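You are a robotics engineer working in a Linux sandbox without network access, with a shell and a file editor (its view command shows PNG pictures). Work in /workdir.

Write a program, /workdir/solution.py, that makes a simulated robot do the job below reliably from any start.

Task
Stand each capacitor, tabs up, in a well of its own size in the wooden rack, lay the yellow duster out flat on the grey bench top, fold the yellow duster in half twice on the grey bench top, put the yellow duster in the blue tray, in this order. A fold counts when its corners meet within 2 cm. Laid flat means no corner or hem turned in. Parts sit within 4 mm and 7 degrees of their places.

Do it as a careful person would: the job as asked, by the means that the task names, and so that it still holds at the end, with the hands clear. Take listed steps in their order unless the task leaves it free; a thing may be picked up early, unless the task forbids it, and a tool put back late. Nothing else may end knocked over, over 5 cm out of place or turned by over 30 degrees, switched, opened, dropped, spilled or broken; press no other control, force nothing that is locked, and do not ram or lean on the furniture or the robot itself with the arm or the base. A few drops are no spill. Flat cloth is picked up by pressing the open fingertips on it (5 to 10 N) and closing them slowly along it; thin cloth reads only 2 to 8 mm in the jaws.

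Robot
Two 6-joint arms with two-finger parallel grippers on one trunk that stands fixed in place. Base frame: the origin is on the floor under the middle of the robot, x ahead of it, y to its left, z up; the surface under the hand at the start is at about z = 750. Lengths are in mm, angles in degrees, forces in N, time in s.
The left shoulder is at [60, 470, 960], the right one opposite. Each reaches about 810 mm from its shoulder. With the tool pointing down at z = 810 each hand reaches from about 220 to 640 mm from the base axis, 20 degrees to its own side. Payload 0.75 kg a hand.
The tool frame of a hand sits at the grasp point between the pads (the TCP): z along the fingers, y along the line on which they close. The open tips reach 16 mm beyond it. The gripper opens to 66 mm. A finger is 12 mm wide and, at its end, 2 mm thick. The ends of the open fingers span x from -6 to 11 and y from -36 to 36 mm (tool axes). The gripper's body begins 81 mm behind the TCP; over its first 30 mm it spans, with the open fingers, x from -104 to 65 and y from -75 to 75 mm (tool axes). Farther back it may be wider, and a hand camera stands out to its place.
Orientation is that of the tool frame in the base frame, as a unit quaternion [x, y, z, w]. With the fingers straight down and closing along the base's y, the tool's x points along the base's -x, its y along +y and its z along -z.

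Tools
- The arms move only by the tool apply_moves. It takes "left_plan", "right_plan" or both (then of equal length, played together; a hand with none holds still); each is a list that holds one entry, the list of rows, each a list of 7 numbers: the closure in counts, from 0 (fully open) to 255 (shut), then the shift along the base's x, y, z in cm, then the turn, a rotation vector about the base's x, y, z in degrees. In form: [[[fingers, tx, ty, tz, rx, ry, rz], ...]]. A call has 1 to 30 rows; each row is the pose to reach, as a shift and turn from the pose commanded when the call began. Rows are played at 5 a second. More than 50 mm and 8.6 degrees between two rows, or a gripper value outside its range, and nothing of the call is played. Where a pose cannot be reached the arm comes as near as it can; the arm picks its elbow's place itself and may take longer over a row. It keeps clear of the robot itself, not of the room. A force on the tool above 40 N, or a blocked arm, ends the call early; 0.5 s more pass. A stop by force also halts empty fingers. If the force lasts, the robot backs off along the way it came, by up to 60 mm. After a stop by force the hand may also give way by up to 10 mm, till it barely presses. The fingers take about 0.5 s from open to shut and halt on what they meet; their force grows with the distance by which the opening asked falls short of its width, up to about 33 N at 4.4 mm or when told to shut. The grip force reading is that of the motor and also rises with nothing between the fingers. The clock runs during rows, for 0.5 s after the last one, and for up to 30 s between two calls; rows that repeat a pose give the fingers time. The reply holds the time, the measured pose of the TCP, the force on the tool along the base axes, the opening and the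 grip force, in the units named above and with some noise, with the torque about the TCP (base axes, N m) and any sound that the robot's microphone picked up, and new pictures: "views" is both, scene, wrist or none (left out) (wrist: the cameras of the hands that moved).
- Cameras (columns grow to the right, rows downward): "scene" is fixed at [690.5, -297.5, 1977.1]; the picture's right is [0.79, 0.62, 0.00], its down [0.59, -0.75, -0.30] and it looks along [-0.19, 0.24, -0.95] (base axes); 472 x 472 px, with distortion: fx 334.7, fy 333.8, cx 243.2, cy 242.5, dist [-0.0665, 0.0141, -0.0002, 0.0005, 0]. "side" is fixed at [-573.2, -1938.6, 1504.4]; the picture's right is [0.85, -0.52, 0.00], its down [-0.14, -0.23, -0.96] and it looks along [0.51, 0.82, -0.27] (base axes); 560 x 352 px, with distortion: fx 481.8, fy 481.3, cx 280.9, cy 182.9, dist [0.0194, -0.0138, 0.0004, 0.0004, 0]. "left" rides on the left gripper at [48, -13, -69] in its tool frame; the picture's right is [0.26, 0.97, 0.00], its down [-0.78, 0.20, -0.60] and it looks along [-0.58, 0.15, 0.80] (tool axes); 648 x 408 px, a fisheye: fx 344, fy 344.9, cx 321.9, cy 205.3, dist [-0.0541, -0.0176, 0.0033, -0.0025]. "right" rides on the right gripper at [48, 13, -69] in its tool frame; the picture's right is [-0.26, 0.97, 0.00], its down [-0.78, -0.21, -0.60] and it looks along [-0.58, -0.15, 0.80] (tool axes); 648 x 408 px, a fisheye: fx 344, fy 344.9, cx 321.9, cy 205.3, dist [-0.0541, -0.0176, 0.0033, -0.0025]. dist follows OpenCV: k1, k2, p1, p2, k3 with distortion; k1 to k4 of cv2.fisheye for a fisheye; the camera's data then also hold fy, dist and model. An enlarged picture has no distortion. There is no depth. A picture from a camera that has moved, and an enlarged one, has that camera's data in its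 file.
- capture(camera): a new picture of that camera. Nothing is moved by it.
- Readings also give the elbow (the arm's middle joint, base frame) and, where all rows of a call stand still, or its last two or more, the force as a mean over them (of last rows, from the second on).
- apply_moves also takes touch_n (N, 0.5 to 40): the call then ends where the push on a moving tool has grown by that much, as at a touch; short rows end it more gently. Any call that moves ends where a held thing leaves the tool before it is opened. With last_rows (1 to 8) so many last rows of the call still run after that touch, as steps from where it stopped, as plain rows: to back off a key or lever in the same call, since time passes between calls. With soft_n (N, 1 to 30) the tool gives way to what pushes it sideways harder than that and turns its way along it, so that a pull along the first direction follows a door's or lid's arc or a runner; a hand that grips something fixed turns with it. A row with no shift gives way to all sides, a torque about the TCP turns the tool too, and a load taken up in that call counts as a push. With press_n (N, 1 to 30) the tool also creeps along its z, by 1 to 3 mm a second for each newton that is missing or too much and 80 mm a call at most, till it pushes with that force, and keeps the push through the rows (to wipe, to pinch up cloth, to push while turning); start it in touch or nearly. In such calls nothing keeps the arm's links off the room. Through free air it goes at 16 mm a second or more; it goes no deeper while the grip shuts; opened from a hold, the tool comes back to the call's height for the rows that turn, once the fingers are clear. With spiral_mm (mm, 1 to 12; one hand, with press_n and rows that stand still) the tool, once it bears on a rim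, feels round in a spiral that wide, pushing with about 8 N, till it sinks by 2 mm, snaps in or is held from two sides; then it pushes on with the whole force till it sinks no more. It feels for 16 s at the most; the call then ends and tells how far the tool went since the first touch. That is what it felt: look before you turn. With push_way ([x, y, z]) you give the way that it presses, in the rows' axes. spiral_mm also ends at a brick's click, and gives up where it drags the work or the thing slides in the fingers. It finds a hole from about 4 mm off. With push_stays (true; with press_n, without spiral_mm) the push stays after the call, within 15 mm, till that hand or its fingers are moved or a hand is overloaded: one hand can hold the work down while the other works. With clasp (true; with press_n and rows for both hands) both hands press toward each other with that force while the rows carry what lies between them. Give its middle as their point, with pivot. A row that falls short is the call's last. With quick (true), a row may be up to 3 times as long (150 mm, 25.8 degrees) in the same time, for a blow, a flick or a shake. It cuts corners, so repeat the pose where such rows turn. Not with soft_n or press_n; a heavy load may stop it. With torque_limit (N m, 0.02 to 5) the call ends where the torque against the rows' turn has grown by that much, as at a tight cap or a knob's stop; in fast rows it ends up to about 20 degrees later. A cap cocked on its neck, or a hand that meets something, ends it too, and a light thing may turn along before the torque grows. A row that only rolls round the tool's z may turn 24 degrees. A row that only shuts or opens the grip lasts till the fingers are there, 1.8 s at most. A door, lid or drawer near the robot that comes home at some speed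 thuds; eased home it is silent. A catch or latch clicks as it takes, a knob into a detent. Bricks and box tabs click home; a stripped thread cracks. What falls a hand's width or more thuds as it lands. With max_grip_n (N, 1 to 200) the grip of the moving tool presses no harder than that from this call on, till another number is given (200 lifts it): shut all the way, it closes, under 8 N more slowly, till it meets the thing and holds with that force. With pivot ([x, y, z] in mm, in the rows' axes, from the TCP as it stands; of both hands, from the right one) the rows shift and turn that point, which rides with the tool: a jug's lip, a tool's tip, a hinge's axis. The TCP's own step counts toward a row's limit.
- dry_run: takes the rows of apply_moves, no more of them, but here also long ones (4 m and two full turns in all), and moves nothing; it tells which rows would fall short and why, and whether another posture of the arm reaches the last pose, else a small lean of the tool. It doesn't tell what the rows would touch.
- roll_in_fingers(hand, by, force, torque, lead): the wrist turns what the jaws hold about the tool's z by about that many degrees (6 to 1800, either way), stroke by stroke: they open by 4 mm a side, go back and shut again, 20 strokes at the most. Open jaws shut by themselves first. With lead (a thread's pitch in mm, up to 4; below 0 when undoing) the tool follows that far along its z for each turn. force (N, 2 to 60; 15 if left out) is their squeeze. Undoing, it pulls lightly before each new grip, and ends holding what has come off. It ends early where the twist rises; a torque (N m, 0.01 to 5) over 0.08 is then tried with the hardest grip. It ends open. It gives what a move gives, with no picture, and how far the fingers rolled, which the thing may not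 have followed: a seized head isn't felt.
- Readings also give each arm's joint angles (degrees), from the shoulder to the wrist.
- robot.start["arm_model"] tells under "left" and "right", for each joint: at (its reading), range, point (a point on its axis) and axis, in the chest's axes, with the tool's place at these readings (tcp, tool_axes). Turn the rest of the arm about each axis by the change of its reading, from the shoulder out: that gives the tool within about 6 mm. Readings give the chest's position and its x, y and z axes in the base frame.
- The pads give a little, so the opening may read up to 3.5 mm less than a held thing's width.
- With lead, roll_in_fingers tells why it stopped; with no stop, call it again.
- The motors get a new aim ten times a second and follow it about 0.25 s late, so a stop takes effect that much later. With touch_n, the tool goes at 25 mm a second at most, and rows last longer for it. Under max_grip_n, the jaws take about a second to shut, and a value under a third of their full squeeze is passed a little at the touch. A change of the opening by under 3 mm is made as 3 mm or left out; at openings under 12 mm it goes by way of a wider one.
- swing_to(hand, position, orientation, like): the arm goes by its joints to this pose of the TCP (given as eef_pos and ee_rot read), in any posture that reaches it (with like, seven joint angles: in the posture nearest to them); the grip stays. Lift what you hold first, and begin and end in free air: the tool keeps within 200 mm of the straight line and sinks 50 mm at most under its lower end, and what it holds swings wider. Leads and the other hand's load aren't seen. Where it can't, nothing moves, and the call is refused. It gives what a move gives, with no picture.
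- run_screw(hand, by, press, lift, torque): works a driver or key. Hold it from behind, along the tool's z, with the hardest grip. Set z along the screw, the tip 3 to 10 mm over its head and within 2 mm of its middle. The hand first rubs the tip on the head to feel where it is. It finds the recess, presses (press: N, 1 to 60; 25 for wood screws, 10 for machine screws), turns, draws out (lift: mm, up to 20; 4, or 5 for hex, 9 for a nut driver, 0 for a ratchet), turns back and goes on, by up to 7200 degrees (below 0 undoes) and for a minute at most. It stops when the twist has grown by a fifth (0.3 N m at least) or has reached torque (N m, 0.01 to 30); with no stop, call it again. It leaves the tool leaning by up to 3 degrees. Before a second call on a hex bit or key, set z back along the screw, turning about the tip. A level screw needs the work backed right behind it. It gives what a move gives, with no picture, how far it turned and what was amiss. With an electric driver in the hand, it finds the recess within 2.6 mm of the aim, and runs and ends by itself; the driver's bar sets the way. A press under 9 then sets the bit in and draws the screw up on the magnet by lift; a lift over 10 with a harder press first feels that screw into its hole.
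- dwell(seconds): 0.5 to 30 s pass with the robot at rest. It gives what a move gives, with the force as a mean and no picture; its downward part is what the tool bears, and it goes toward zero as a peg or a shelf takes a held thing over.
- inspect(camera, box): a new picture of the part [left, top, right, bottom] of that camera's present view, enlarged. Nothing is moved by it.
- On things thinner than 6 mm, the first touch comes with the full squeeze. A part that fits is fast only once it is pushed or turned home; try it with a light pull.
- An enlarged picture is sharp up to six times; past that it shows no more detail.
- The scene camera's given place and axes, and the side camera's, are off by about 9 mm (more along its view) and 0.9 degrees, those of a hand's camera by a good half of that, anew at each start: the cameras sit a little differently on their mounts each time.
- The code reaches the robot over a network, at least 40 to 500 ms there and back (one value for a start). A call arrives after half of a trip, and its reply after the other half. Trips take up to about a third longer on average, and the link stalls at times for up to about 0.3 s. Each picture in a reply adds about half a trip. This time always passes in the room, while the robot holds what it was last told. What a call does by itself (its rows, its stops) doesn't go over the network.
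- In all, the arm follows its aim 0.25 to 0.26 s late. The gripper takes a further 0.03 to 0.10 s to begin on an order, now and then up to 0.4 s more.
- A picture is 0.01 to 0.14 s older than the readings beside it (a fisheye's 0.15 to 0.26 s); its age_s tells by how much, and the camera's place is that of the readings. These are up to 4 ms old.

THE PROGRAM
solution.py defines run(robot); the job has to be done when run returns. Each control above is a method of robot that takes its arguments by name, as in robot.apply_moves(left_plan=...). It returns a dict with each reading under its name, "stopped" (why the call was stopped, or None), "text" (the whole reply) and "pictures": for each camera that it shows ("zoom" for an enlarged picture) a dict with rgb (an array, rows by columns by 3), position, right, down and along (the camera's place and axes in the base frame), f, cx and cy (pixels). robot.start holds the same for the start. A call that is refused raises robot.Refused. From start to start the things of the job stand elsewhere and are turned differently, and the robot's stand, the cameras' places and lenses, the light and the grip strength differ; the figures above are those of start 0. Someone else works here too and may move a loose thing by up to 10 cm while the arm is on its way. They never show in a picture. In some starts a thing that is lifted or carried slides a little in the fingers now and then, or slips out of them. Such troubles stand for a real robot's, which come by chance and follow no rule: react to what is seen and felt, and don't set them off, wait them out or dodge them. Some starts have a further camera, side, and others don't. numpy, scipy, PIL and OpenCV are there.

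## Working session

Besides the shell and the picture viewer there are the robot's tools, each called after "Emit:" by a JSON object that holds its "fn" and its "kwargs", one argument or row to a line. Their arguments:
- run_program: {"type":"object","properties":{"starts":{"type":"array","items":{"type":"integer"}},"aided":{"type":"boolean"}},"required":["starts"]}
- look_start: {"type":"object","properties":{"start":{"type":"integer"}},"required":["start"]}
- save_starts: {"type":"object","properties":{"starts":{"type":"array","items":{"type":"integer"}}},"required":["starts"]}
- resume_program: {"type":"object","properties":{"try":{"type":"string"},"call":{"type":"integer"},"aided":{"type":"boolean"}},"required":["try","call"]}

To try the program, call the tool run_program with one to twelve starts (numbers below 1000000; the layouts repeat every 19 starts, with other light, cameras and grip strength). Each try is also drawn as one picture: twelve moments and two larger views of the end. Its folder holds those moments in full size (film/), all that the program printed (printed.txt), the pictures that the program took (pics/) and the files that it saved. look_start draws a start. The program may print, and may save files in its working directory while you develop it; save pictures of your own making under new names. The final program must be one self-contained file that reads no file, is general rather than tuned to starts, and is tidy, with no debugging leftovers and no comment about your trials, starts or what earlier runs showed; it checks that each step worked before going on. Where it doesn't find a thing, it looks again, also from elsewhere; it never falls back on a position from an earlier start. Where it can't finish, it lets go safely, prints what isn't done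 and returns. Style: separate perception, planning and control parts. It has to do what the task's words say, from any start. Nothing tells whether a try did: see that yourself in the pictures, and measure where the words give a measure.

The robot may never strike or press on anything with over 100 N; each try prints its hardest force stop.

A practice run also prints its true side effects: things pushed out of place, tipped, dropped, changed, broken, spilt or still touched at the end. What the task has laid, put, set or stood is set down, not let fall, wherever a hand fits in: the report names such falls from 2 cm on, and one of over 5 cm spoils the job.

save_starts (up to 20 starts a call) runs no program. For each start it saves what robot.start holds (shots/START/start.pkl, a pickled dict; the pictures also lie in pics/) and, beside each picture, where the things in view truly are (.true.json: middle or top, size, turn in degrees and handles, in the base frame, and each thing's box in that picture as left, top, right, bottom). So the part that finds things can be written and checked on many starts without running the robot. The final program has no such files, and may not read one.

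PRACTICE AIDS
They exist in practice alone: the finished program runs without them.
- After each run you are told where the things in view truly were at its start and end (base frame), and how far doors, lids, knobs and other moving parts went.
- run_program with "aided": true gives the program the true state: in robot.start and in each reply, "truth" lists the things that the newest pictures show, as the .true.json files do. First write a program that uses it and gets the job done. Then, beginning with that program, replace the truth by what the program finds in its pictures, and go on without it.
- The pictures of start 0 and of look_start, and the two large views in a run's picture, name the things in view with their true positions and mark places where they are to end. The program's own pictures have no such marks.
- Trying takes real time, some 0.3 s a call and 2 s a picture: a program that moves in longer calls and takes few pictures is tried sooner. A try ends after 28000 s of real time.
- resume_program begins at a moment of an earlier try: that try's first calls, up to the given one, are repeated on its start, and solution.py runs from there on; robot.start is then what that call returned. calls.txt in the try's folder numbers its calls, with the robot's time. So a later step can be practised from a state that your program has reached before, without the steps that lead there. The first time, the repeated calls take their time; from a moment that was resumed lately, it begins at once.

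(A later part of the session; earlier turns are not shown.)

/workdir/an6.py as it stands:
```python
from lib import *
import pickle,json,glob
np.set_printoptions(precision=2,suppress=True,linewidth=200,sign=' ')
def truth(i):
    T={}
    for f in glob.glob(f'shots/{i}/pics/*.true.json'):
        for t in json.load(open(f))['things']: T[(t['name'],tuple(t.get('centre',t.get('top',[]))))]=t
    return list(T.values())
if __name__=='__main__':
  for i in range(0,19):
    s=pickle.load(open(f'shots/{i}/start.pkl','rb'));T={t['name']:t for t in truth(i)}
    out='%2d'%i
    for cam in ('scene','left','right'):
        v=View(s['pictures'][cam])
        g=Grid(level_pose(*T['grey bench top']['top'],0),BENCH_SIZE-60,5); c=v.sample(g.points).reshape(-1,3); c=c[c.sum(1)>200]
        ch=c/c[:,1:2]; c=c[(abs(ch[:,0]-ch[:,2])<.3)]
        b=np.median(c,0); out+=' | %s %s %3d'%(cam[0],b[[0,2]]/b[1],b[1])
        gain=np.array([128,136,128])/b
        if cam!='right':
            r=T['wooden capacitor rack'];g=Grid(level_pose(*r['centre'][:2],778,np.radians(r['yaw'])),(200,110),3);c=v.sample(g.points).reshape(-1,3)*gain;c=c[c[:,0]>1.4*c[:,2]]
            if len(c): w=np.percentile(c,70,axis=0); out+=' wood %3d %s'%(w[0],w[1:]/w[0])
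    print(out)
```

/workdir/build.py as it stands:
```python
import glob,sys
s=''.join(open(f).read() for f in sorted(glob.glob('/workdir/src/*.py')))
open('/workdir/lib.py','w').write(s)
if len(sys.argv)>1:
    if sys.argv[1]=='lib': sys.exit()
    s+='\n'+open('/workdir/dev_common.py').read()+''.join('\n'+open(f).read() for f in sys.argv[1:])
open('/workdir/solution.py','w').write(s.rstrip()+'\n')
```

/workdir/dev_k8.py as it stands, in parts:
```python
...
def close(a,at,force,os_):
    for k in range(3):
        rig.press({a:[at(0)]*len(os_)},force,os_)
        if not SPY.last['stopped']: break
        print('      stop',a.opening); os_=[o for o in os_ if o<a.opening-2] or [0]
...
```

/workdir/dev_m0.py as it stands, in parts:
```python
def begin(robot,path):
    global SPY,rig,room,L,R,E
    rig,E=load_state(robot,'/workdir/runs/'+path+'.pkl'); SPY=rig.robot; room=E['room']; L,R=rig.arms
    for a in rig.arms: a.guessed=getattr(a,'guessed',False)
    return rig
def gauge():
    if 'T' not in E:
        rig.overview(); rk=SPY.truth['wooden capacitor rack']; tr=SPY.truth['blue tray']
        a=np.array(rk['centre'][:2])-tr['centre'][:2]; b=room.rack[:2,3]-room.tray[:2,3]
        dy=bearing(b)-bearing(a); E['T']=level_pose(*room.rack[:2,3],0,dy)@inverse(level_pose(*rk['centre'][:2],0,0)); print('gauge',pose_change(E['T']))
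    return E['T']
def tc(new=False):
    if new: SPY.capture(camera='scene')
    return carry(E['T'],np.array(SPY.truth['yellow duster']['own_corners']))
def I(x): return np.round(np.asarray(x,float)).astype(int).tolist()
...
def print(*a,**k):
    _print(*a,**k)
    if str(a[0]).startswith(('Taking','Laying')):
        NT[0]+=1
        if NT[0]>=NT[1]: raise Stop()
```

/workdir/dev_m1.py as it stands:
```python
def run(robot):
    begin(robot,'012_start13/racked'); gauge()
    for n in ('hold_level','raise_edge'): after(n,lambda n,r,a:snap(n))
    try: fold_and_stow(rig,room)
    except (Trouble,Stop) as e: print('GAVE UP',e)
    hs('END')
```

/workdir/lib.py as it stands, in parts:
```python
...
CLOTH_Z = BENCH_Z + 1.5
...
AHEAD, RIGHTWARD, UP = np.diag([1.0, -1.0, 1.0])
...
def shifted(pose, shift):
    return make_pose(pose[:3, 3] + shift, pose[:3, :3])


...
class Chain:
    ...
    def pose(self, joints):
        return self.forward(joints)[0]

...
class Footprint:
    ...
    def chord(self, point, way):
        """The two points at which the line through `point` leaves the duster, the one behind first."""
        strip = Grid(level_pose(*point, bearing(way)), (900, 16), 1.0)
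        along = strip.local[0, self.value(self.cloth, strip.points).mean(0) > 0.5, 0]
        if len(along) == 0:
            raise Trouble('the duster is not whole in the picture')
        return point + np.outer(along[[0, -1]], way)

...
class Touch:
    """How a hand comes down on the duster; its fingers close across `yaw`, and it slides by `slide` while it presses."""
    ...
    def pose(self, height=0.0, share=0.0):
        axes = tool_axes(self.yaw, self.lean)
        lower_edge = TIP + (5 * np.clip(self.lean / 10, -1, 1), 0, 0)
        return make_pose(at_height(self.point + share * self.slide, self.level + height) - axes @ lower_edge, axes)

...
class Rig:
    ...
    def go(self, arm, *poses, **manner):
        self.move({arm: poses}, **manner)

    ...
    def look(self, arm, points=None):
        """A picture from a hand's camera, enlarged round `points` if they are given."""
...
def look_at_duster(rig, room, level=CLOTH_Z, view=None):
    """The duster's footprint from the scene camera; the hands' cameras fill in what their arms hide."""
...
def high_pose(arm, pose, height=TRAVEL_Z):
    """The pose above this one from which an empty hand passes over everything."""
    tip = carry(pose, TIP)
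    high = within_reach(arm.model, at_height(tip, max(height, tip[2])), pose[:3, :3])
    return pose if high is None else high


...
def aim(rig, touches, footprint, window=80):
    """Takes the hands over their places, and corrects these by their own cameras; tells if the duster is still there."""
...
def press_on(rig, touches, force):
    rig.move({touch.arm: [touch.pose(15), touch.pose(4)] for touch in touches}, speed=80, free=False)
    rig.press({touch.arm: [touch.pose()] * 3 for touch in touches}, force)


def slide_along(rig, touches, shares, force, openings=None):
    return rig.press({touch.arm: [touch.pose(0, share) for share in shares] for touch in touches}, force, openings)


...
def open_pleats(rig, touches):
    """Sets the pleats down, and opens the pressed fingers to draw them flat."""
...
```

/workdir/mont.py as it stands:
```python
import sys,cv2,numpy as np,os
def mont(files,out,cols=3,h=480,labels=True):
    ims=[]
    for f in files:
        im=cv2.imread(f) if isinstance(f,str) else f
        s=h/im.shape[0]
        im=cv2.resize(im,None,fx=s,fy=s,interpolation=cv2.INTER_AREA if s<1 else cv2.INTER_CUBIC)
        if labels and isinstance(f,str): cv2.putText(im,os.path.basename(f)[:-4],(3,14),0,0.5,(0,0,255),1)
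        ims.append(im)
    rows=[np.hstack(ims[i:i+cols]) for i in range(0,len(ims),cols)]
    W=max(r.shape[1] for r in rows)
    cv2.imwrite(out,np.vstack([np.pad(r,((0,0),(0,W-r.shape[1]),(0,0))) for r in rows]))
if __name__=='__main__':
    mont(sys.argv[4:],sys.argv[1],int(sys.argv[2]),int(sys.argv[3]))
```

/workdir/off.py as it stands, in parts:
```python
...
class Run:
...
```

```bash
cd /workdir; cut -c1-250 runs/080_start13/log.txt | grep -v "follow_furn\|STATE"
```

```text
gauge [ 1.84 -3.68  0.    0.    0.   -0.03]
  put_down call 268 t 434.7 L[257, 500, 1021] 65.9 R[279, -439, 1004] 65.9
  look_at_duster call 271 t 436.5 area 30.0 frame [270, 177] [400, 162]/0.39/2 truth [[519, 86, 751], [571, 33, 763], [300, 71, 752], [401, 160, 751]] spread 274
  lies_flat call 271 t 436.5 False
  first_touch call 271 t 436.5 left [389, 125] yaw 7 lean 5
  pinch_up call 278 t 455.9 L[390, 129, 762] 3.0 R[278, -440, 1004] 65.9
  hang_up call 281 t 468.8 L[398, 34, 1376] 3.0 R[344, -88, 946] 65.9
  lowest_tip call 287 t 475.0 [465, 16, 948] truth [468, 16, 947]
  lowest_grips call 287 t 475.0 [([462, 12, 967], np.float64(106.36986317505452)), ([458, 12, 967], np.float64(76.4767634416728)), ([459, 13, 967], np.float64(58.899383524623765))]
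  take_lowest_corner call 290 t 480.8 L[398, 34, 1376] 3.0 R[456, 31, 962] 1.6
  hold_level call 291 t 484.9 L[469, 243, 1058] 3.0 R[469, -150, 1058] 1.6
   * hold_level call 292 [[424, -31, 877], [460, -167, 1066], [455, 128, 828], [492, 232, 1055]] L[469, 243, 1058] 3.0 R[469, -150, 1058] 1.6
  look_at_duster call 297 t 490.2 area 49.2 frame [219, 372] [473, 130]/0.96/1 [444, -33]/0.72/0 [306, -134]/0.27/1 truth [[447, -36, 751], [266, -193, 792], [475, 129, 751], [290, 204, 759]] spread 399
  apex_touch call 297 t 490.2 right [439, 134] yaw 62 lean 38
    drift [-1.  3.  0.] cost 0.005
  aim call 302 t 501.5 (True, ['right [438, 137] yaw 62 lean 38'])
  pinch_up call 308 t 516.8 L[256, 501, 1021] 30.0 R[440, 142, 772] 2.4
  hang_up call 311 t 529.5 L[334, 130, 951] 65.9 R[396, -16, 1379] 2.4
  lowest_tip call 317 t 535.7 [372, -15, 923] truth [372, -14, 923]
  lowest_grips call 317 t 535.7 [([371, -14, 942], np.float64(124.29770945832027)), ([366, -14, 942], np.float64(97.68409032492161)), ([365, -17, 942], np.float64(75.04418924882182))]
  take_lowest_corner call 320 t 541.7 L[361, -32, 937] 1.6 R[396, -16, 1380] 2.4
  hold_level call 321 t 547.3 L[470, 251, 1059] 1.6 R[469, -163, 1062] 2.4
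   * hold_level call 322 [[460, 267, 1077], [464, 116, 842], [479, -178, 1042], [424, 60, 1025]] L[470, 251, 1059] 1.6 R[469, -163, 1062] 2.4
  look_at_duster call 327 t 552.3 area 48.0 frame [213, 356] [482, 69]/0.93/3 truth [[265, 240, 799], [482, 69, 751], [270, -201, 758], [245, 33, 749]] spread 443
  apex_touch call 327 t 552.3 right [449, 79] yaw 50 lean 29
    drift [ 0. -2.  0.] cost 0.003
  aim call 332 t 568.8 (True, ['right [449, 77] yaw 50 lean 29'])
  pinch_up call 338 t 584.9 L[257, 500, 1023] 29.7 R[451, 80, 765] 1.9
  hang_up call 341 t 597.8 L[339, 110, 946] 65.6 R[394, -15, 1379] 1.9
  lowest_tip call 347 t 604.2 [396, 28, 922] truth [397, 28, 922]
  lowest_grips call 347 t 604.2 [([388, 28, 941], np.float64(66.83067674860406)), ([383, 36, 941], np.float64(125.21512102827609)), ([382, 31, 941], np.float64(92.52685734010056))]
  lowest_tip call 357 t 620.0 [402, 32, 924] truth [400, 27, 923]
  lowest_grips call 357 t 620.0 [([395, 32, 943], np.float64(65.65051794896415)), ([388, 40, 943], np.float64(124.38657316754878)), ([389, 34, 943], np.float64(91.73162224906322))]
  take_lowest_corner call 360 t 625.7 L[378, 23, 942] 1.6 R[393, -16, 1381] 1.9
  hold_level call 361 t 631.1 L[473, 248, 1061] 1.6 R[470, -160, 1060] 1.9
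   * hold_level call 362 [[478, -29, 855], [488, -173, 1051], [487, 137, 818], [464, 262, 1060]] L[473, 248, 1061] 1.6 R[470, -160, 1060] 1.9
  look_at_duster call 367 t 636.1 area 57.5 frame [239, 376] [502, 93]/0.94/1 [468, -69]/0.93/3 [301, -173]/0.50/0 truth [[468, -69, 751], [285, -197, 764], [503, 92, 752], [264, 240, 783]] spread 438
  apex_touch call 367 t 636.1 left [434, -74] yaw -58 lean 26
    drift [ 5. -4.  0.] cost 0.007
  aim call 371 t 644.1 (True, ['left [439, -78] yaw -58 lean 26'])
  pinch_up call 377 t 655.6 L[440, -82, 767] 1.9 R[271, -181, 777] 1.9
  raise_edge call 378 t 661.1 L[263, 121, 1153] 1.9 R[262, -71, 1146] 1.9
   * raise_edge call 379 [[273, 120, 1155], [285, -76, 1154], [333, -67, 766], [321, 183, 792]] L[263, 121, 1153] 1.9 R[262, -71, 1146] 1.9
  open_pleats call 386 t 680.8 L[611, 144, 795] 43.7 R[607, -91, 795] 43.7
  look_at_duster call 389 t 685.2 area 111.8 frame [395, 298] [262, 183]/0.93/0 [641, -127]/0.88/1 [652, 162]/0.79/1 [282, -113]/0.19/2 truth [[654, 161, 751], [643, -127, 751], [314, -99, 751], [265, 182, 760]] spread 488
  drag call 394 t 697.5 L[612, 149, 797] 39.7 R[614, -98, 800] 39.7
  lay_away call 394 t 697.5 L[612, 149, 797] 39.7 R[614, -98, 800] 39.7
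  put_down call 394 t 697.5 L[612, 149, 797] 39.7 R[614, -98, 800] 39.7
  look_at_duster call 397 t 701.8 area 113.3 frame [399, 298] [267, 178]/0.95/1 [648, -134]/0.90/1 [657, 155]/0.84/0 [286, -117]/0.25/1 truth [[660, 155, 751], [650, -135, 751], [314, -104, 751], [270, 177, 759]] spread 492
  lies_flat call 397 t 701.8 False
  far_corner_touches call 397 t 701.8 None
  first_touch call 397 t 701.8 left [281, 142] yaw -4 lean 5
  pinch_up call 404 t 721.5 L[283, 142, 764] 1.9 R[280, -440, 1005] 39.7
  hang_up call 407 t 734.4 L[397, 36, 1383] 1.9 R[334, -109, 960] 65.9
  lowest_tip call 413 t 740.7 [442, -6, 959] truth [444, -7, 959]
  lowest_grips call 413 t 740.7 [([445, -11, 978], np.float64(59.734783739639795)), ([446, -9, 978], np.float64(113.40989883819186)), ([448, -10, 978], np.float64(78.89153448072554))]
  take_lowest_corner call 416 t 748.9 L[397, 36, 1382] 1.9 R[455, 9, 973] 1.6
  hold_level call 417 t 752.9 L[392, 238, 1098] 1.9 R[390, -146, 1099] 1.6
   * hold_level call 418 [[388, -41, 871], [377, -166, 1110], [400, 110, 890], [391, 251, 1074]] L[392, 238, 1098] 1.9 R[390, -146, 1099] 1.6
  hang_up call 422 t 764.7 L[330, 130, 951] 65.9 R[395, -16, 1378] 1.6
  lowest_tip call 428 t 771.0 [428, 36, 959] truth [431, 38, 956]
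  lowest_grips call 428 t 771.0 [([427, 35, 978], np.float64(83.40006794321874)), ([427, 35, 978], np.float64(61.59266803980973)), ([423, 37, 978], np.float64(118.0909205979901))]
  lowest_tip call 438 t 786.6 [425, 37, 959] truth [426, 41, 956]
  lowest_grips call 438 t 786.6 [([425, 38, 978], np.float64(83.96542025161196)), ([424, 37, 978], np.float64(61.36825216381975)), ([418, 41, 978], np.float64(119.66228653076786))]
  take_lowest_corner call 441 t 794.4 L[435, 18, 976] 1.9 R[394, -17, 1381] 1.6
  hold_level call 442 t 798.8 L[390, 234, 1100] 1.9 R[389, -146, 1096] 1.6
   * hold_level call 443 [[355, -33, 869], [377, -164, 1109], [408, 154, 937], [385, 248, 1089]] L[390, 234, 1100] 1.9 R[389, -146, 1096] 1.6
  hang_up call 447 t 811.3 L[394, 32, 1380] 1.9 R[331, -113, 953] 65.6
  lowest_tip call 453 t 817.6 [330, -3, 953] truth [331, -4, 952]
  lowest_grips call 453 t 817.6 [([335, 2, 972], np.float64(133.8526157420142)), ([342, 2, 972], np.float64(107.92026498982135)), ([335, 2, 972], np.float64(74.97844273837306))]
  take_lowest_corner call 456 t 823.7 L[394, 32, 1380] 1.9 R[320, 16, 971] 1.9
  hold_level call 457 t 828.1 L[389, 236, 1098] 1.9 R[392, -145, 1102] 1.6
   * hold_level call 458 [[438, -65, 898], [383, -162, 1106], [417, 154, 917], [384, 250, 1087]] L[389, 236, 1098] 1.9 R[392, -145, 1102] 1.6
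  hang_up call 462 t 839.9 L[329, 129, 953] 65.9 R[394, -15, 1380] 1.6
  lowest_tip call 468 t 846.2 [391, 35, 939] truth [393, 36, 937]
  lowest_grips call 468 t 846.2 [([390, 35, 958], np.float64(67.34004519790822)), ([385, 35, 958], np.float64(94.17069565149934)), ([383, 39, 958], np.float64(126.94064179340194))]
  take_lowest_corner call 471 t 853.8 L[398, 14, 953] 1.6 R[394, -16, 1381] 1.6
  hold_level call 472 t 858.2 L[469, 245, 1060] 1.6 R[470, -153, 1057] 1.6
   * hold_level call 473 [[487, -41, 840], [465, -163, 1068], [508, 160, 878], [470, 244, 1044]] L[469, 245, 1060] 1.6 R[470, -153, 1057] 1.6
  look_at_duster call 478 t 863.2 area 57.9 frame [242, 416] [524, -62]/0.92/1 [472, 125]/0.65/0 [316, -179]/0.50/1 [284, -116]/0.10/1 truth [[525, -63, 751], [270, -182, 789], [474, 124, 751], [267, 225, 762]] spread 408
  apex_touch call 478 t 863.2 left [490, -68] yaw -57 lean 38
    drift [ 3. -2.  0.] cost 0.022
  aim call 483 t 874.9 (True, ['left [493, -70] yaw -57 lean 38'])
  pinch_up call 489 t 891.5 L[496, -75, 768] 1.9 R[279, -437, 1006] 29.7
  hang_up call 492 t 904.8 L[394, 33, 1381] 1.9 R[333, -113, 953] 65.6
  lowest_tip call 498 t 911.0 [349, 41, 922] truth [352, 36, 922]
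  lowest_grips call 498 t 911.0 [([348, 46, 941], np.float64(102.99349930068371)), ([346, 47, 941], np.float64(74.79749001202346)), ([350, 47, 941], np.float64(126.34365118129882))]
  take_lowest_corner call 501 t 917.2 L[394, 34, 1380] 1.9 R[342, 68, 939] 1.9
  hold_level call 502 t 922.5 L[472, 251, 1062] 1.6 R[470, -161, 1060] 1.9
   * hold_level call 503 [[481, 255, 1042], [483, 103, 865], [456, -188, 1080], [499, -36, 852]] L[472, 251, 1062] 1.6 R[470, -161, 1060] 1.9
  look_at_duster call 508 t 927.9 area 58.2 frame [230, 381] [448, 79]/0.94/3 [463, -65]/0.81/1 truth [[273, 207, 756], [447, 79, 751], [264, -225, 807], [467, -62, 756]] spread 435
  apex_touch call 508 t 927.9 right [415, 87] yaw 54 lean 26
    drift [ 1.  2.  0.] cost 0.015
  aim call 512 t 936.2 (True, ['right [416, 89] yaw 54 lean 26'])
  pinch_up call 518 t 952.4 L[272, 202, 777] 1.6 R[419, 95, 773] 1.9
  raise_edge call 519 t 957.7 L[263, 120, 1150] 1.6 R[263, -69, 1151] 1.9
   * raise_edge call 520 [[285, 123, 1141], [283, -85, 1152], [306, -109, 783], [286, 162, 782]] L[263, 120, 1150] 1.6 R[263, -69, 1151] 1.9
  open_pleats call 527 t 977.0 L[612, 138, 800] 44.3 R[612, -85, 803] 44.0
  look_at_duster call 530 t 981.5 area 116.8 frame [399, 299] [634, 172]/0.81/1 [239, 156]/0.78/3 [256, -143]/0.77/2 [648, -115]/0.73/1 truth [[635, 173, 751], [649, -115, 756], [257, -141, 751], [244, 154, 756]] spread 491
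  drag call 535 t 994.3 L[614, 144, 801] 40.2 R[613, -101, 798] 40.0
  lay_away call 535 t 994.3 L[614, 144, 801] 40.2 R[613, -101, 798] 40.0
  put_down call 535 t 994.3 L[614, 144, 801] 40.2 R[613, -101, 798] 40.0
  look_at_duster call 538 t 998.8 area 116.6 frame [399, 298] [268, -139]/0.93/3 [252, 158]/0.92/3 [650, 179]/0.85/1 [662, -107]/0.66/1 truth [[651, 179, 751], [664, -106, 755], [271, -137, 751], [256, 157, 756]] spread 494
  lies_flat call 538 t 998.8 True
  look_at_duster call 541 t 1000.9 area 116.6 frame [399, 298] [268, -139]/0.93/3 [252, 158]/0.93/3 [650, 179]/0.85/1 [662, -107]/0.66/1 truth [[651, 179, 751], [664, -106, 755], [271, -137, 751], [256, 157, 756]] spread 494
  lies_flat call 541 t 1000.9 True
  first_fold_touches call 541 t 1000.9 ['left [451, 155] yaw -87 lean 12', 'right [463, -113] yaw 93 lean 12']
    drift [ 0.  0.  0.] cost 0.001
    drift [ 0.  0.  0.] cost 0.003
  aim call 544 t 1006.8 (True, ['left [451, 155] yaw -87 lean 12', 'right [463, -113] yaw 93 lean 12'])
  pinch_up call 550 t 1023.2 L[452, 151, 768] 2.4 R[464, -109, 768] 2.4
  look_at_duster call 557 t 1040.8 area 58.1 frame [196, 302] [285, -127]/0.94/3 [282, 174]/0.76/4 [474, 173]/0.75/2 [478, -123]/0.68/1 truth [[290, 174, 751], [293, -117, 751], [287, -126, 752], [286, 171, 758]] spread 300
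  lies_halved call 557 t 1040.8 True
  second_fold_touches call 557 t 1040.8 ['left [457, 25] yaw 0 lean 9', 'right [288, 24] yaw 0 lean 19']
    drift None cost 0.072
  aim call 559 t 1046.3 (False, ['left [457, 25] yaw 0 lean 9', 'right [288, 24] yaw 0 lean 19'])
  look_at_duster call 562 t 1051.1 area 58.1 frame [196, 302] [285, -127]/0.94/3 [282, 174]/0.76/4 [474, 174]/0.74/2 [478, -123]/0.68/1 truth [[290, 174, 751], [293, -117, 751], [287, -126, 752], [286, 171, 758]] spread 300
  lies_halved call 562 t 1051.1 True
  second_fold_touches call 562 t 1051.1 ['left [457, 25] yaw 0 lean 9', 'right [288, 24] yaw 0 lean 19']
    drift None cost 0.071
  aim call 564 t 1056.6 (False, ['left [457, 25] yaw 0 lean 9', 'right [288, 24] yaw 0 lean 19'])
  look_at_duster call 567 t 1061.4 area 58.2 frame [196, 302] [285, -127]/0.94/3 [282, 175]/0.78/4 [474, 174]/0.74/2 [478, -123]/0.68/1 truth [[290, 174, 751], [293, -117, 751], [287, -126, 752], [286, 171, 758]] spread 300
  lies_halved call 567 t 1061.4 True
  second_fold_touches call 567 t 1061.4 ['left [457, 25] yaw 0 lean 9', 'right [288, 24] yaw 0 lean 19']
    drift [ 12.   1.   0.] cost 0.063
    drift [ 0.  0.  0.] cost 0.002
  aim call 570 t 1067.0 (True, ['left [469, 26] yaw 0 lean 9', 'right [288, 24] yaw 0 lean 19'])
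  pinch_up call 576 t 1084.3 L[473, 27, 765] 2.2 R[293, 23, 767] 2.2
Laying the duster out anew: the fingers have missed the lower layer.
  put_down call 582 t 1102.3 L[257, 500, 1024] 65.9 R[295, -81, 820] 30.0
  look_at_duster call 585 t 1105.8 area 30.2 frame [318, 135] [498, -26]/0.04/1 [370, 54]/0.03/1 [511, -30]/0.01/3 [264, -88]/-0.06/5 truth [[443, 46, 751], [504, 16, 751], [337, -16, 759], [324, -42, 751]] spread 189
  lies_flat call 585 t 1105.8 False
  first_touch call 585 t 1105.8 right [315, -84] yaw 57 lean 5
  pinch_up call 592 t 1123.9 L[258, 500, 1026] 65.9 R[319, -82, 765] 4.1
  hang_up call 595 t 1136.7 L[331, 129, 954] 65.9 R[396, -17, 1381] 4.1
  lowest_tip call 601 t 1142.9 [424, -88, 1085] truth [389, -28, 1081]
  lowest_tip call 607 t 1149.9 [424, -91, 1087] truth [389, -30, 1081]
  lowest_grips call 607 t 1149.9 [([425, -89, 1106], np.float64(109.20115438087964)), ([425, -89, 1106], np.float64(62.95106395469067)), ([425, -89, 1106], np.float64(92.34714324840367))]
  take_lowest_corner call 610 t 1157.9 L[419, -110, 1101] 1.6 R[395, -17, 1381] 4.1
  hold_level call 611 t 1162.3 L[387, 184, 1100] 1.4 R[388, -94, 1100] 4.1
   * hold_level call 612 [[386, 195, 1068], [398, 112, 891], [415, -46, 1113], [418, -39, 1085]] L[387, 184, 1100] 1.4 R[388, -94, 1100] 4.1
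  hang_up TROUBLE the duster is not in the fingers call 616 t 1170.3
Taking the duster up anew: the duster is not in the fingers.
GAVE UP 
   # END x [281, 373, 321, 345] y [304, 327, 23, 48] z [751, 761, 754, 762] spread 308 0.0 65.9 top 
```

```bash
cd /workdir && for r in 067 068 069 070 071 072 073 074 075 076 077 078; do for d in runs/${r}_*; do echo "== $d"; grep -h "variant\|FOLD1\|second_fold\|pinch2\|hang2\|FOLD2\|mat pressed\|drift\|depth" $d/log.txt | grep -v "^    drift" | cut -c1-170 | tail -7; done; done
```

```text
== runs/067_start13
TEST 1 row 12 stagger 3.9 lateral 10 12 depth 10 op 60 F 9 lean 22
TEST 2 row 18 stagger -1.5 lateral 18 -6 depth 1 op 50 F 7 lean 22
TEST 3 row 6 stagger -4.8 lateral 18 -7 depth 10 op 66 F 9 lean 22
TEST 4 row 15 stagger -2.2 lateral 20 -2 depth 2 op 50 F 5 lean 8
== runs/068_start13
   mat low l drift [0, 0] along -0.2 fwd 1.0 z 754.8 roll 0.0 | r drift [-1, -1] along 1.7 fwd -0.4 z 754.4 roll 0.0
   mat pressed l drift [0, 0] along -0.5 fwd -0.6 z 752.4 roll 0.1 | r drift [-1, -2] along 1.0 fwd -1.9 z 751.2 roll -0.2
FOLD1 top shorter by [-2, 17] lateral [6, 12]
   mat low l drift [7, 0] along 2.0 fwd -1.9 z 755.8 roll 0.3 | r drift [1, 1] along -3.7 fwd -1.0 z 754.2 roll -0.4
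   mat pressed l drift [5, 0] along 1.0 fwd -2.7 z 753.3 roll -0.3 | r drift [0, 1] along -4.4 fwd -3.7 z 750.1 roll -0.0
   # hang2 x [-3, -1, 10, -5] y [-3, 11, 11, -11] z [-130, -128, -127, -110] spread 32 3.0 3.5 top 
   # FOLD2 x [297, 293, 303, 293] y [116, 118, 125, 98] z [751, 754, 755, 751] spread 29 30.0 30.5 top 
== runs/069_start13
   mat low l drift [0, 0] along 1.0 fwd 0.7 z 756.0 roll 0.2 | r drift [0, 0] along 2.5 fwd -0.7 z 754.0 roll -0.1
   mat pressed l drift [0, 0] along -0.2 fwd -1.1 z 752.5 roll 0.2 | r drift [0, -2] along 2.2 fwd -1.4 z 751.2 roll -0.2
FOLD1 top shorter by [-2, 6] lateral [15, 13]
   mat low l drift [2, -1] along 1.8 fwd -2.4 z 754.1 roll 0.3 | r drift [0, 0] along -1.3 fwd -1.6 z 754.6 roll -0.4
   mat pressed l drift [3, -1] along 1.1 fwd -5.6 z 753.4 roll -0.3 | r drift [-1, 0] along -2.6 fwd -4.5 z 749.7 roll -0.3
   # hang2 x [95, 114, 40, -5] y [-109, -4, 4, -1] z [-153, -147, -140, -110] spread 153 1.9 1.1 top 
   # FOLD2 x [358, 402, 311, 284] y [20, 137, 140, 100] z [751, 751, 751, 751] spread 129 30.0 30.2 top 
== runs/070_start13
variant 0
   mat low l drift [0, 0] along -0.3 fwd 0.0 z 755.9 roll 0.1 | r drift [-1, -1] along 0.3 fwd -0.1 z 754.9 roll -0.2
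   mat pressed l drift [0, 0] along -1.1 fwd -1.5 z 752.3 roll 0.1 | r drift [-1, -1] along -0.4 fwd -2.8 z 751.0 roll -0.5
FOLD1 top shorter by [-18, 27] lateral [27, 25]
== runs/071_start13
   mat low l drift [0, 0] along -1.6 fwd 1.1 z 755.6 roll -0.1 | r drift [0, -1] along 2.6 fwd 0.1 z 754.5 roll 0.1
   mat pressed l drift [0, 0] along -1.6 fwd -0.5 z 752.5 roll 0.3 | r drift [0, -2] along 2.4 fwd -2.3 z 751.0 roll -0.2
FOLD1 top shorter by [10, -34] lateral [-7, -3]
   mat low l drift [4, 0] along 1.6 fwd -0.4 z 754.2 roll 0.4 | r drift [2, 0] along -2.3 fwd -0.3 z 756.1 roll -0.2
   mat pressed l drift [4, -1] along 1.1 fwd -2.1 z 753.2 roll -0.2 | r drift [0, -1] along -2.7 fwd -2.2 z 751.6 roll -0.1
   # hang2 x [76, 85, -12, -10] y [-64, 13, 10, -9] z [-155, -153, -117, -129] spread 121 3.5 2.2 top 
   # FOLD2 x [373, 395, 304, 307] y [72, 145, 116, 116] z [751, 769, 751, 751] spread 97 30.2 30.2 top 
== runs/072_start13
variant 0
off 0 op 59 F 13 rows 1 depth 13 lean 12.0 | start [-1.9 -0.7] roll [np.float64(0.2), np.float64(-0.34)] | closed (6.8, 3.0) slip [-0.2  8.2] hand [-1.   0.5] gather [ 40
off -73.5 op 59 F 7 rows 8 depth 13 lean 12.0 | start [-2.1  0. ] roll [np.float64(0.09), np.float64(-0.22)] | closed (2.2, 5.9) slip [-23.1 -14.4] hand [ 0.6 -1.7] gathe
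off 49 op 47 F 13 rows 1 depth 13 lean 12.0 | start [-3.1 -2.5] roll [np.float64(0.05), np.float64(-0.28)] | closed (2.7, 3.0) slip [ 14.1  17.9] hand [ 0.7 -1. ] gather 
off -122.5 op 47 F 7 rows 8 depth 13 lean 12.0 | start [-2.8 -0.7] roll [np.float64(-0.08), np.float64(-0.16)] | closed (6.2, 4.3) slip [-9.3 -7.3] hand [ 1.   1.6] gathe
off -36.7 op 36 F 10 rows 1 depth 13 lean 12.0 | start [-3.   0.4] roll [np.float64(0.09), np.float64(-0.07)] | closed (3.8, 2.4) slip [ 1.4 -1.8] hand [-0.5 -0.8] gather
== runs/073_start13
variant 1
off 0 op 47 F 13 rows 6 depth 13 lean 12.0 | start [-1.3  0.3] roll [np.float64(0.28), np.float64(-0.33)] | closed (8.1, 7.8) slip [ 0.5  0.4] hand [-1.1 -1.1] gather [ 3
off -73.5 op 50 F 7 rows 1 depth 13 lean 12.0 | start [-2.3  4. ] roll [np.float64(-0.05), np.float64(0.04)] | closed (5.1, 5.1) slip [-6.5 -0.3] hand [-0.1  1.2] gather 
off 49 op 59 F 4 rows 8 depth 13 lean 12.0 | start [-1.3 -0.4] roll [np.float64(0.19), np.float64(-0.11)] | closed (5.4, 6.5) slip [ 11.9  20.2] hand [ 1.   1.3] gather [
off -122.5 op 36 F 13 rows 4 depth 13 lean 12.0 | start [-1.  -0.5] roll [np.float64(0.14), np.float64(-0.3)] | closed (8.4, 8.4) slip [-10.2  -8.4] hand [ 1.  -0.4] gath
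off -36.7 op 59 F 18 rows 1 depth 13 lean 12.0 | start [-2.1  0.6] roll [np.float64(0.34), np.float64(-0.4)] | closed (6.5, 6.2) slip [  9.  -16.6] hand [-0.8 -2.8] gathe
== runs/074_start13
variant 0
   mat pressed l drift [0, 0] along -1.1 fwd -1.5 z 752.3 roll 0.3 | r drift [-1, -2] along 1.2 fwd -3.4 z 751.1 roll -0.5
FOLD1 top shorter by [-34, -35] lateral [3, 1]
   mat pressed l drift [1, 0] along -0.2 fwd -5.4 z 753.3 roll -0.6 | r drift [0, -1] along -1.0 fwd -2.9 z 751.3 roll 0.4
   # hang2 x [6, 13, -16, -2] y [19, 18, 41, -20] z [-135, -124, -110, -129] spread 65 3.8 4.9 top 
   # FOLD2 x [283, 326, 296, 321] y [115, 116, 117, 84] z [770, 759, 779, 751] spread 53 29.7 29.7 top 
== runs/075_start13
variant 1
   mat pressed l drift [0, 0] along -0.5 fwd -0.8 z 752.4 roll 0.2 | r drift [0, -1] along 1.8 fwd -4.3 z 751.2 roll -0.3
FOLD1 top shorter by [-35, -35] lateral [1, 0]
   mat pressed l drift [3, 0] along 0.8 fwd 0.4 z 753.1 roll -0.5 | r drift [0, 0] along -2.8 fwd -2.8 z 751.2 roll 0.3
   # hang2 x [12, 11, -15, -3] y [8, 8, 31, -27] z [-136, -126, -116, -128] spread 60 5.4 6.5 top 
   # FOLD2 x [337, 330, 295, 306] y [121, 123, 121, 109] z [754, 756, 754, 751] spread 42 30.5 30.5 top 
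== runs/076_start13
variant 2
   mat pressed l drift [0, 0] along -0.9 fwd -1.4 z 752.3 roll 0.4 | r drift [-1, -2] along -0.0 fwd -1.7 z 751.3 roll -0.6
FOLD1 top shorter by [-5, -5] lateral [2, -1]
   mat pressed l drift [4, 1] along 0.4 fwd -0.6 z 753.2 roll -0.6 | r drift [-2, 0] along -1.6 fwd -1.1 z 751.0 roll 0.2
   # hang2 x [-13, -7, -3, 7] y [5, 2, 23, -20] z [-131, -128, -114, -130] spread 47 3.5 7.3 top 
   # FOLD2 x [272, 277, 298, 304] y [116, 120, 121, 114] z [752, 752, 762, 751] spread 32 30.5 30.2 top 
== runs/077_start13
variant 0
   mat pressed l drift [0, 0] along -1.3 fwd -1.8 z 752.5 roll 0.2 | r drift [-1, -2] along 0.9 fwd -2.7 z 751.2 roll -0.2
FOLD1 top shorter by [5, 31] lateral [11, 10]
== runs/078_start13
variant 1
   mat pressed l drift [0, 0] along -0.6 fwd -1.7 z 752.4 roll 0.3 | r drift [0, -2] along 1.8 fwd -2.4 z 751.2 roll -0.4
FOLD1 top shorter by [-3, -10] lateral [3, 0]
   mat pressed l drift [5, 0] along -0.7 fwd -0.9 z 753.5 roll -0.7 | r drift [0, 0] along -3.2 fwd -0.6 z 751.3 roll 0.0
   # hang2 x [-10, -9, -19, -11] y [-7, 12, 13, -15] z [-133, -125, -117, -129] spread 31 5.4 4.6 top 
   # FOLD2 x [290, 286, 280, 289] y [120, 121, 119, 112] z [752, 753, 756, 751] spread 12 30.5 30.5 top 
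```

```bash
cd /workdir && python3 - <<'EOF'
from off import *
r=Run('080_start13',frm='012_start13')
fs=[r.bycall[c] for c in (557,559,569,570,397,538)]
print(fs); mont('v/a.png',3,360,fs) if False else None
import subprocess; subprocess.run(['python3','mont.py','v/a.png','3','340']+fs)
EOF
```

```text
['runs/080_start13/pics/611_zoom.png', 'runs/080_start13/pics/613_left.png', 'runs/080_start13/pics/623_left.png', 'runs/080_start13/pics/624_right.png', 'runs/080_start13/pics/446_zoom.png', 'runs/080_start13/pics/592_zoom.png']
```

View /workdir/v/a.png

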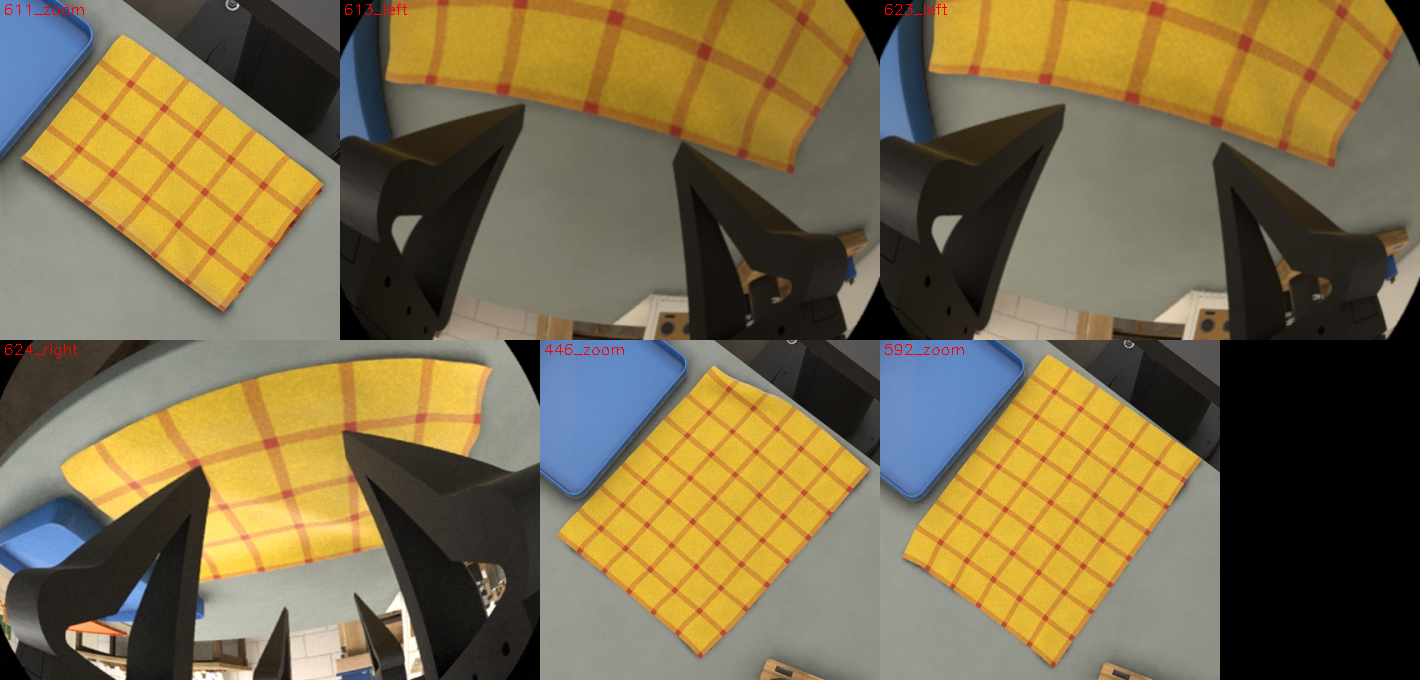

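```bash
cd /workdir && grep -v "^    drift\|slide F\|look_at\| aim\|STATE" runs/067_start13/log.txt | cut -c1-210 | head -30
```

```text
TEST 1 row 12 stagger 3.9 lateral 10 12 depth 10 op 60 F 9 lean 22
   off [-2.9  0.9 -0.1]
   lifted 2.4 [[-19, 21, 0], [-22, -22, -3], [-37, -41, 1], [-21, 27, -4]]
  open_pleats call 448 t 749.0 L[257, 500, 1023] 30.5 R[288, 34, 799] 59.7
TEST 2 row 18 stagger -1.5 lateral 18 -6 depth 1 op 50 F 7 lean 22
   off [ 0.9 -2.5  2.6]
   lifted 0.0 [[0, 0, 0], [0, 1, 0], [-2, 0, -2], [0, 0, 0]]
  open_pleats call 469 t 773.9 L[257, 500, 1023] 30.5 R[277, 88, 845] 50.0
TEST 3 row 6 stagger -4.8 lateral 18 -7 depth 10 op 66 F 9 lean 22
   off [-2.1 -1.7  0.1]
   lifted 3.5 [[-12, 41, -2], [-1, 4, 0], [-1, 9, 1], [-1, 40, 6]]
  open_pleats call 491 t 803.4 L[257, 500, 1023] 30.5 R[268, -49, 795] 65.9
TEST 4 row 15 stagger -2.2 lateral 20 -2 depth 2 op 50 F 5 lean 8
   off [-0.5 -1.5 -0.9]
   lifted 3.8 [[-15, 20, -1], [-9, -16, 0], [-11, -15, -4], [-12, 14, 0]]
  open_pleats call 511 t 829.1 L[257, 500, 1023] 30.5 R[266, 46, 795] 49.7
```

```bash
cd /workdir && ls runs/066_start13/*.pkl runs/078_start13/*.pkl && grep -h "FOLD1\|look_at" runs/066_start13/log.txt | cut -c1-250 | head -4; rm -f /tmp/ticket_*; cat > dev_m5.py <<'EOF'
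def ticket():
    for i in range(100):
        try: os.close(os.open('/tmp/ticket_%d'%i,os.O_CREAT|os.O_EXCL)); return i
        except FileExistsError: pass
def test(row,depth,op,F,lean,rows=8):
    fp=look_at_duster(rig,room); c=tc()
    a,b=sorted(c[2:],key=lambda p:p[1]); y=a[1]+row*12.25 if row<12 else b[1]-(24-row)*12.25 if row>12 else (a[1]+b[1])/2
    x=fp.chord(np.array([380,y,CLOTH_Z]),AHEAD)[0][0]+depth
    t=Touch(R,np.array([x,y,CLOTH_Z]),0.,lean,op); aim(rig,[t],fp)
    press_on(rig,[t],F); ops=np.linspace(op,0,rows+1)[1:,None]
    for _ in range(4):
        ops=ops[min(len(ops)-1,np.sum(ops[:,0]>R.opening-2)):]
        if not slide_along(rig,[t],[1]*len(ops),F,ops)['stopped']: break
    o0=R.opening
    for f in (2,-1): slide_along(rig,[t],[1]*3,f)
    rig.go(R,t.pose(12),speed=30,free=False); o1=R.opening; c1=tc(True)
    try: rig.go(R,t.pose(60),speed=80,free=False)
    except Trouble as e: print('  ',e)
    c2=tc(True); rig.look(R); d=np.linalg.norm(c2-c1,axis=1)
    print('TEST row',row,'depth',depth,'op',op,'F',F,'lean',lean,'| top longer',I(c[[0,1],0]-c[[3,2],0]),'lat',I(c[[3,2],1]-c[[0,1],1]),'| read',o0,o1,R.opening,'| gather',I(np.linalg.norm(c1-c,axis=1)),'lift',I(d))
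    rig.go(R,t.pose(15),speed=80,free=False); t.opening=66.; open_pleats(rig,[t]); rig.go(R,shifted(high_pose(R,R.pose,930),(0,-250,0)),speed=260)
V=[[(12,15,48.,9,20.),(5,15,48.,13,20.),(19,15,48.,9,4.)],
   [(12,15,60.,12,20.),(5,24,48.,9,20.),(19,15,36.,9,20.)]]
def run(robot):
    k=ticket(); begin(robot,'066_start13/folded'); gauge()
    for v in V[k]: test(*v)
EOF
python3 build.py dev_m0.py dev_m5.py
```

```text
runs/066_start13/folded.pkl
runs/066_start13/folded2.pkl
runs/078_start13/folded.pkl
runs/078_start13/folded2.pkl
  look_at_duster call 408 t 675.8 area 117.7 frame [398, 301] [656, -132]/0.93/2 [268, 175]/0.92/1 [258, -117]/0.91/1 [661, 163]/0.88/1 truth [[657, -131, 751], [663, 165, 752], [269, 175, 751], [262, -117, 760]]
  look_at_duster call 426 t 714.0 area 59.8 frame [201, 306] [475, -130]/0.82/2 [481, 165]/0.64/0 truth [[283, -129, 752], [285, 165, 754], [296, 176, 753], [280, -119, 761]]
  look_at_duster call 445 t 750.8 area 29.1 frame [221, 156] [284, -32]/0.86/1 [483, -25]/0.55/3 [290, 110]/0.30/1 truth [[389, 16, 751], [387, 127, 762], [291, 112, 751], [295, 104, 751]]
  look_at_duster call 461 t 775.1 area 39.4 frame [244, 209] [335, -218]/0.86/2 [348, -362]/0.78/2 [533, -348]/0.36/3 truth [[476, -133, 802], [479, -152, 808], [339, -217, 756], [341, -215, 755]]
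```

Emit:
{"fn": "resume_program", "kwargs": {
  "try": "066_start13",
  "call": 426,
  "aided": true
}}

```text
start 13: the program ran to its end; ended at 821 s after 63 calls; force stops 0; side effects: none; picture: runs/081_start13/film.png
truly, at the start (base frame, mm): wooden capacitor rack middle [621.0, 366.0, 764.0], turned -72.0 degrees; blue capacitor middle [427.0, 353.0, 782.0], turned -123.0 degrees; blue capacitor middle [353.0, 551.0, 782.0], turned -109.0 degrees; white capacitor middle [352.0, 221.0, 785.0], turned -55.0 degrees; white capacitor middle [349.0, 462.0, 785.0], turned -62.0 degrees; silver capacitor middle [417.0, 456.0, 789.0], turned -81.0 degrees; silver capacitor middle [478.0, 445.0, 789.0], turned -80.0 degrees; black capacitor middle [476.0, 505.0, 793.0], turned -93.0 degrees; black capacitor middle [310.0, 282.0, 793.0], turned -96.0 degrees; yellow duster middle [431.0, 66.0, 768.0], its own corners [[517.0, 90.0, 751.0], [569.0, 37.0, 763.0], [298.0, 75.0, 752.0], [399.0, 164.0, 751.0]], 26% lying open; grey bench top top [600.0, 115.0, 750.0], turned 90.0 degrees; duster tray top [450.0, -250.0, 754.0], turned -90.0 degrees; blue tray middle [450.0, -250.0, 765.0], turned -90.0 degrees
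truly, at the end (base frame, mm): wooden capacitor rack middle [622.0, 366.0, 764.0], turned -72.0 degrees; blue capacitor middle [630.0, 461.0, 790.0], turned -113.0 degrees; blue capacitor middle [575.0, 443.0, 790.0], turned -139.0 degrees; white capacitor middle [592.0, 392.0, 793.0], turned -25.0 degrees; white capacitor middle [647.0, 409.0, 793.0], turned -52.0 degrees; silver capacitor middle [608.0, 337.0, 797.0], turned -89.0 degrees; silver capacitor middle [664.0, 354.0, 797.0], turned -111.0 degrees; black capacitor middle [682.0, 296.0, 801.0], turned -73.0 degrees; black capacitor middle [627.0, 278.0, 801.0], turned -117.0 degrees; yellow duster middle [338.0, 18.0, 756.0], its own corners [[261.0, -135.0, 752.0], [253.0, 158.0, 759.0], [232.0, 121.0, 744.0], [237.0, -68.0, 754.0]], 47% lying open; grey bench top top [600.0, 115.0, 750.0], turned 90.0 degrees; duster tray top [449.0, -251.0, 754.0], turned -90.0 degrees; blue tray middle [449.0, -251.0, 765.0], turned -90.0 degrees
```

Emit:
{"fn": "resume_program", "kwargs": {
  "try": "066_start13",
  "call": 426,
  "aided": true
}}

```text
start 13: the program ran to its end; ended at 828 s after 63 calls; force stops 0; side effects: none; picture: runs/082_start13/film.png
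truly, at the start (base frame, mm): wooden capacitor rack middle [621.0, 366.0, 764.0], turned -72.0 degrees; blue capacitor middle [427.0, 353.0, 782.0], turned -123.0 degrees; blue capacitor middle [353.0, 551.0, 782.0], turned -109.0 degrees; white capacitor middle [352.0, 221.0, 785.0], turned -55.0 degrees; white capacitor middle [349.0, 462.0, 785.0], turned -62.0 degrees; silver capacitor middle [417.0, 456.0, 789.0], turned -81.0 degrees; silver capacitor middle [478.0, 445.0, 789.0], turned -80.0 degrees; black capacitor middle [476.0, 505.0, 793.0], turned -93.0 degrees; black capacitor middle [310.0, 282.0, 793.0], turned -96.0 degrees; yellow duster middle [431.0, 66.0, 768.0], its own corners [[517.0, 90.0, 751.0], [569.0, 37.0, 763.0], [298.0, 75.0, 752.0], [399.0, 164.0, 751.0]], 26% lying open; grey bench top top [600.0, 115.0, 750.0], turned 90.0 degrees; duster tray top [450.0, -250.0, 754.0], turned -90.0 degrees; blue tray middle [450.0, -250.0, 765.0], turned -90.0 degrees
truly, at the end (base frame, mm): wooden capacitor rack middle [622.0, 366.0, 764.0], turned -72.0 degrees; blue capacitor middle [630.0, 461.0, 790.0], turned -113.0 degrees; blue capacitor middle [575.0, 443.0, 790.0], turned -139.0 degrees; white capacitor middle [592.0, 392.0, 793.0], turned -25.0 degrees; white capacitor middle [647.0, 409.0, 793.0], turned -52.0 degrees; silver capacitor middle [608.0, 337.0, 797.0], turned -89.0 degrees; silver capacitor middle [664.0, 354.0, 797.0], turned -111.0 degrees; black capacitor middle [682.0, 296.0, 801.0], turned -73.0 degrees; black capacitor middle [627.0, 278.0, 801.0], turned -117.0 degrees; yellow duster middle [344.0, 40.0, 756.0], its own corners [[248.0, -103.0, 753.0], [272.0, 189.0, 759.0], [239.0, 131.0, 753.0], [235.0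, -34.0, 751.0]], 47% lying open; grey bench top top [600.0, 115.0, 750.0], turned 90.0 degrees; duster tray top [449.0, -251.0, 754.0], turned -90.0 degrees; blue tray middle [449.0, -251.0, 765.0], turned -90.0 degrees
```

```bash
cd /workdir; grep -h "TEST\|^   the" runs/08[12]_start13/log.txt | cut -c1-250
```

```text
TEST row 12 depth 15 op 48.0 F 9 lean 20.0 | top longer [3, -11] lat [10, 11] | read 3.8 2.7 2.7 | gather [8, 10, 30, 26] lift [0, 2, 26, 25]
TEST row 5 depth 15 op 48.0 F 13 lean 20.0 | top longer [24, 18] lat [44, -27] | read 6.8 4.1 4.1 | gather [9, 11, 7, 40] lift [2, 1, 5, 45]
TEST row 19 depth 15 op 48.0 F 9 lean 4.0 | top longer [23, 20] lat [68, -23] | read 4.6 2.4 2.4 | gather [17, 19, 37, 15] lift [1, 3, 43, 5]
TEST row 12 depth 15 op 60.0 F 12 lean 20.0 | top longer [3, -11] lat [10, 11] | read 7.0 2.4 2.4 | gather [9, 13, 64, 29] lift [1, 2, 15, 30]
TEST row 5 depth 24 op 48.0 F 9 lean 20.0 | top longer [25, 25] lat [57, -39] | read 7.8 1.9 1.9 | gather [6, 6, 4, 23] lift [1, 0, 1, 31]
TEST row 19 depth 15 op 36.0 F 9 lean 20.0 | top longer [27, 23] lat [67, -36] | read 3.2 3.0 3.0 | gather [1, 16, 19, 26] lift [1, 1, 38, 28]
```

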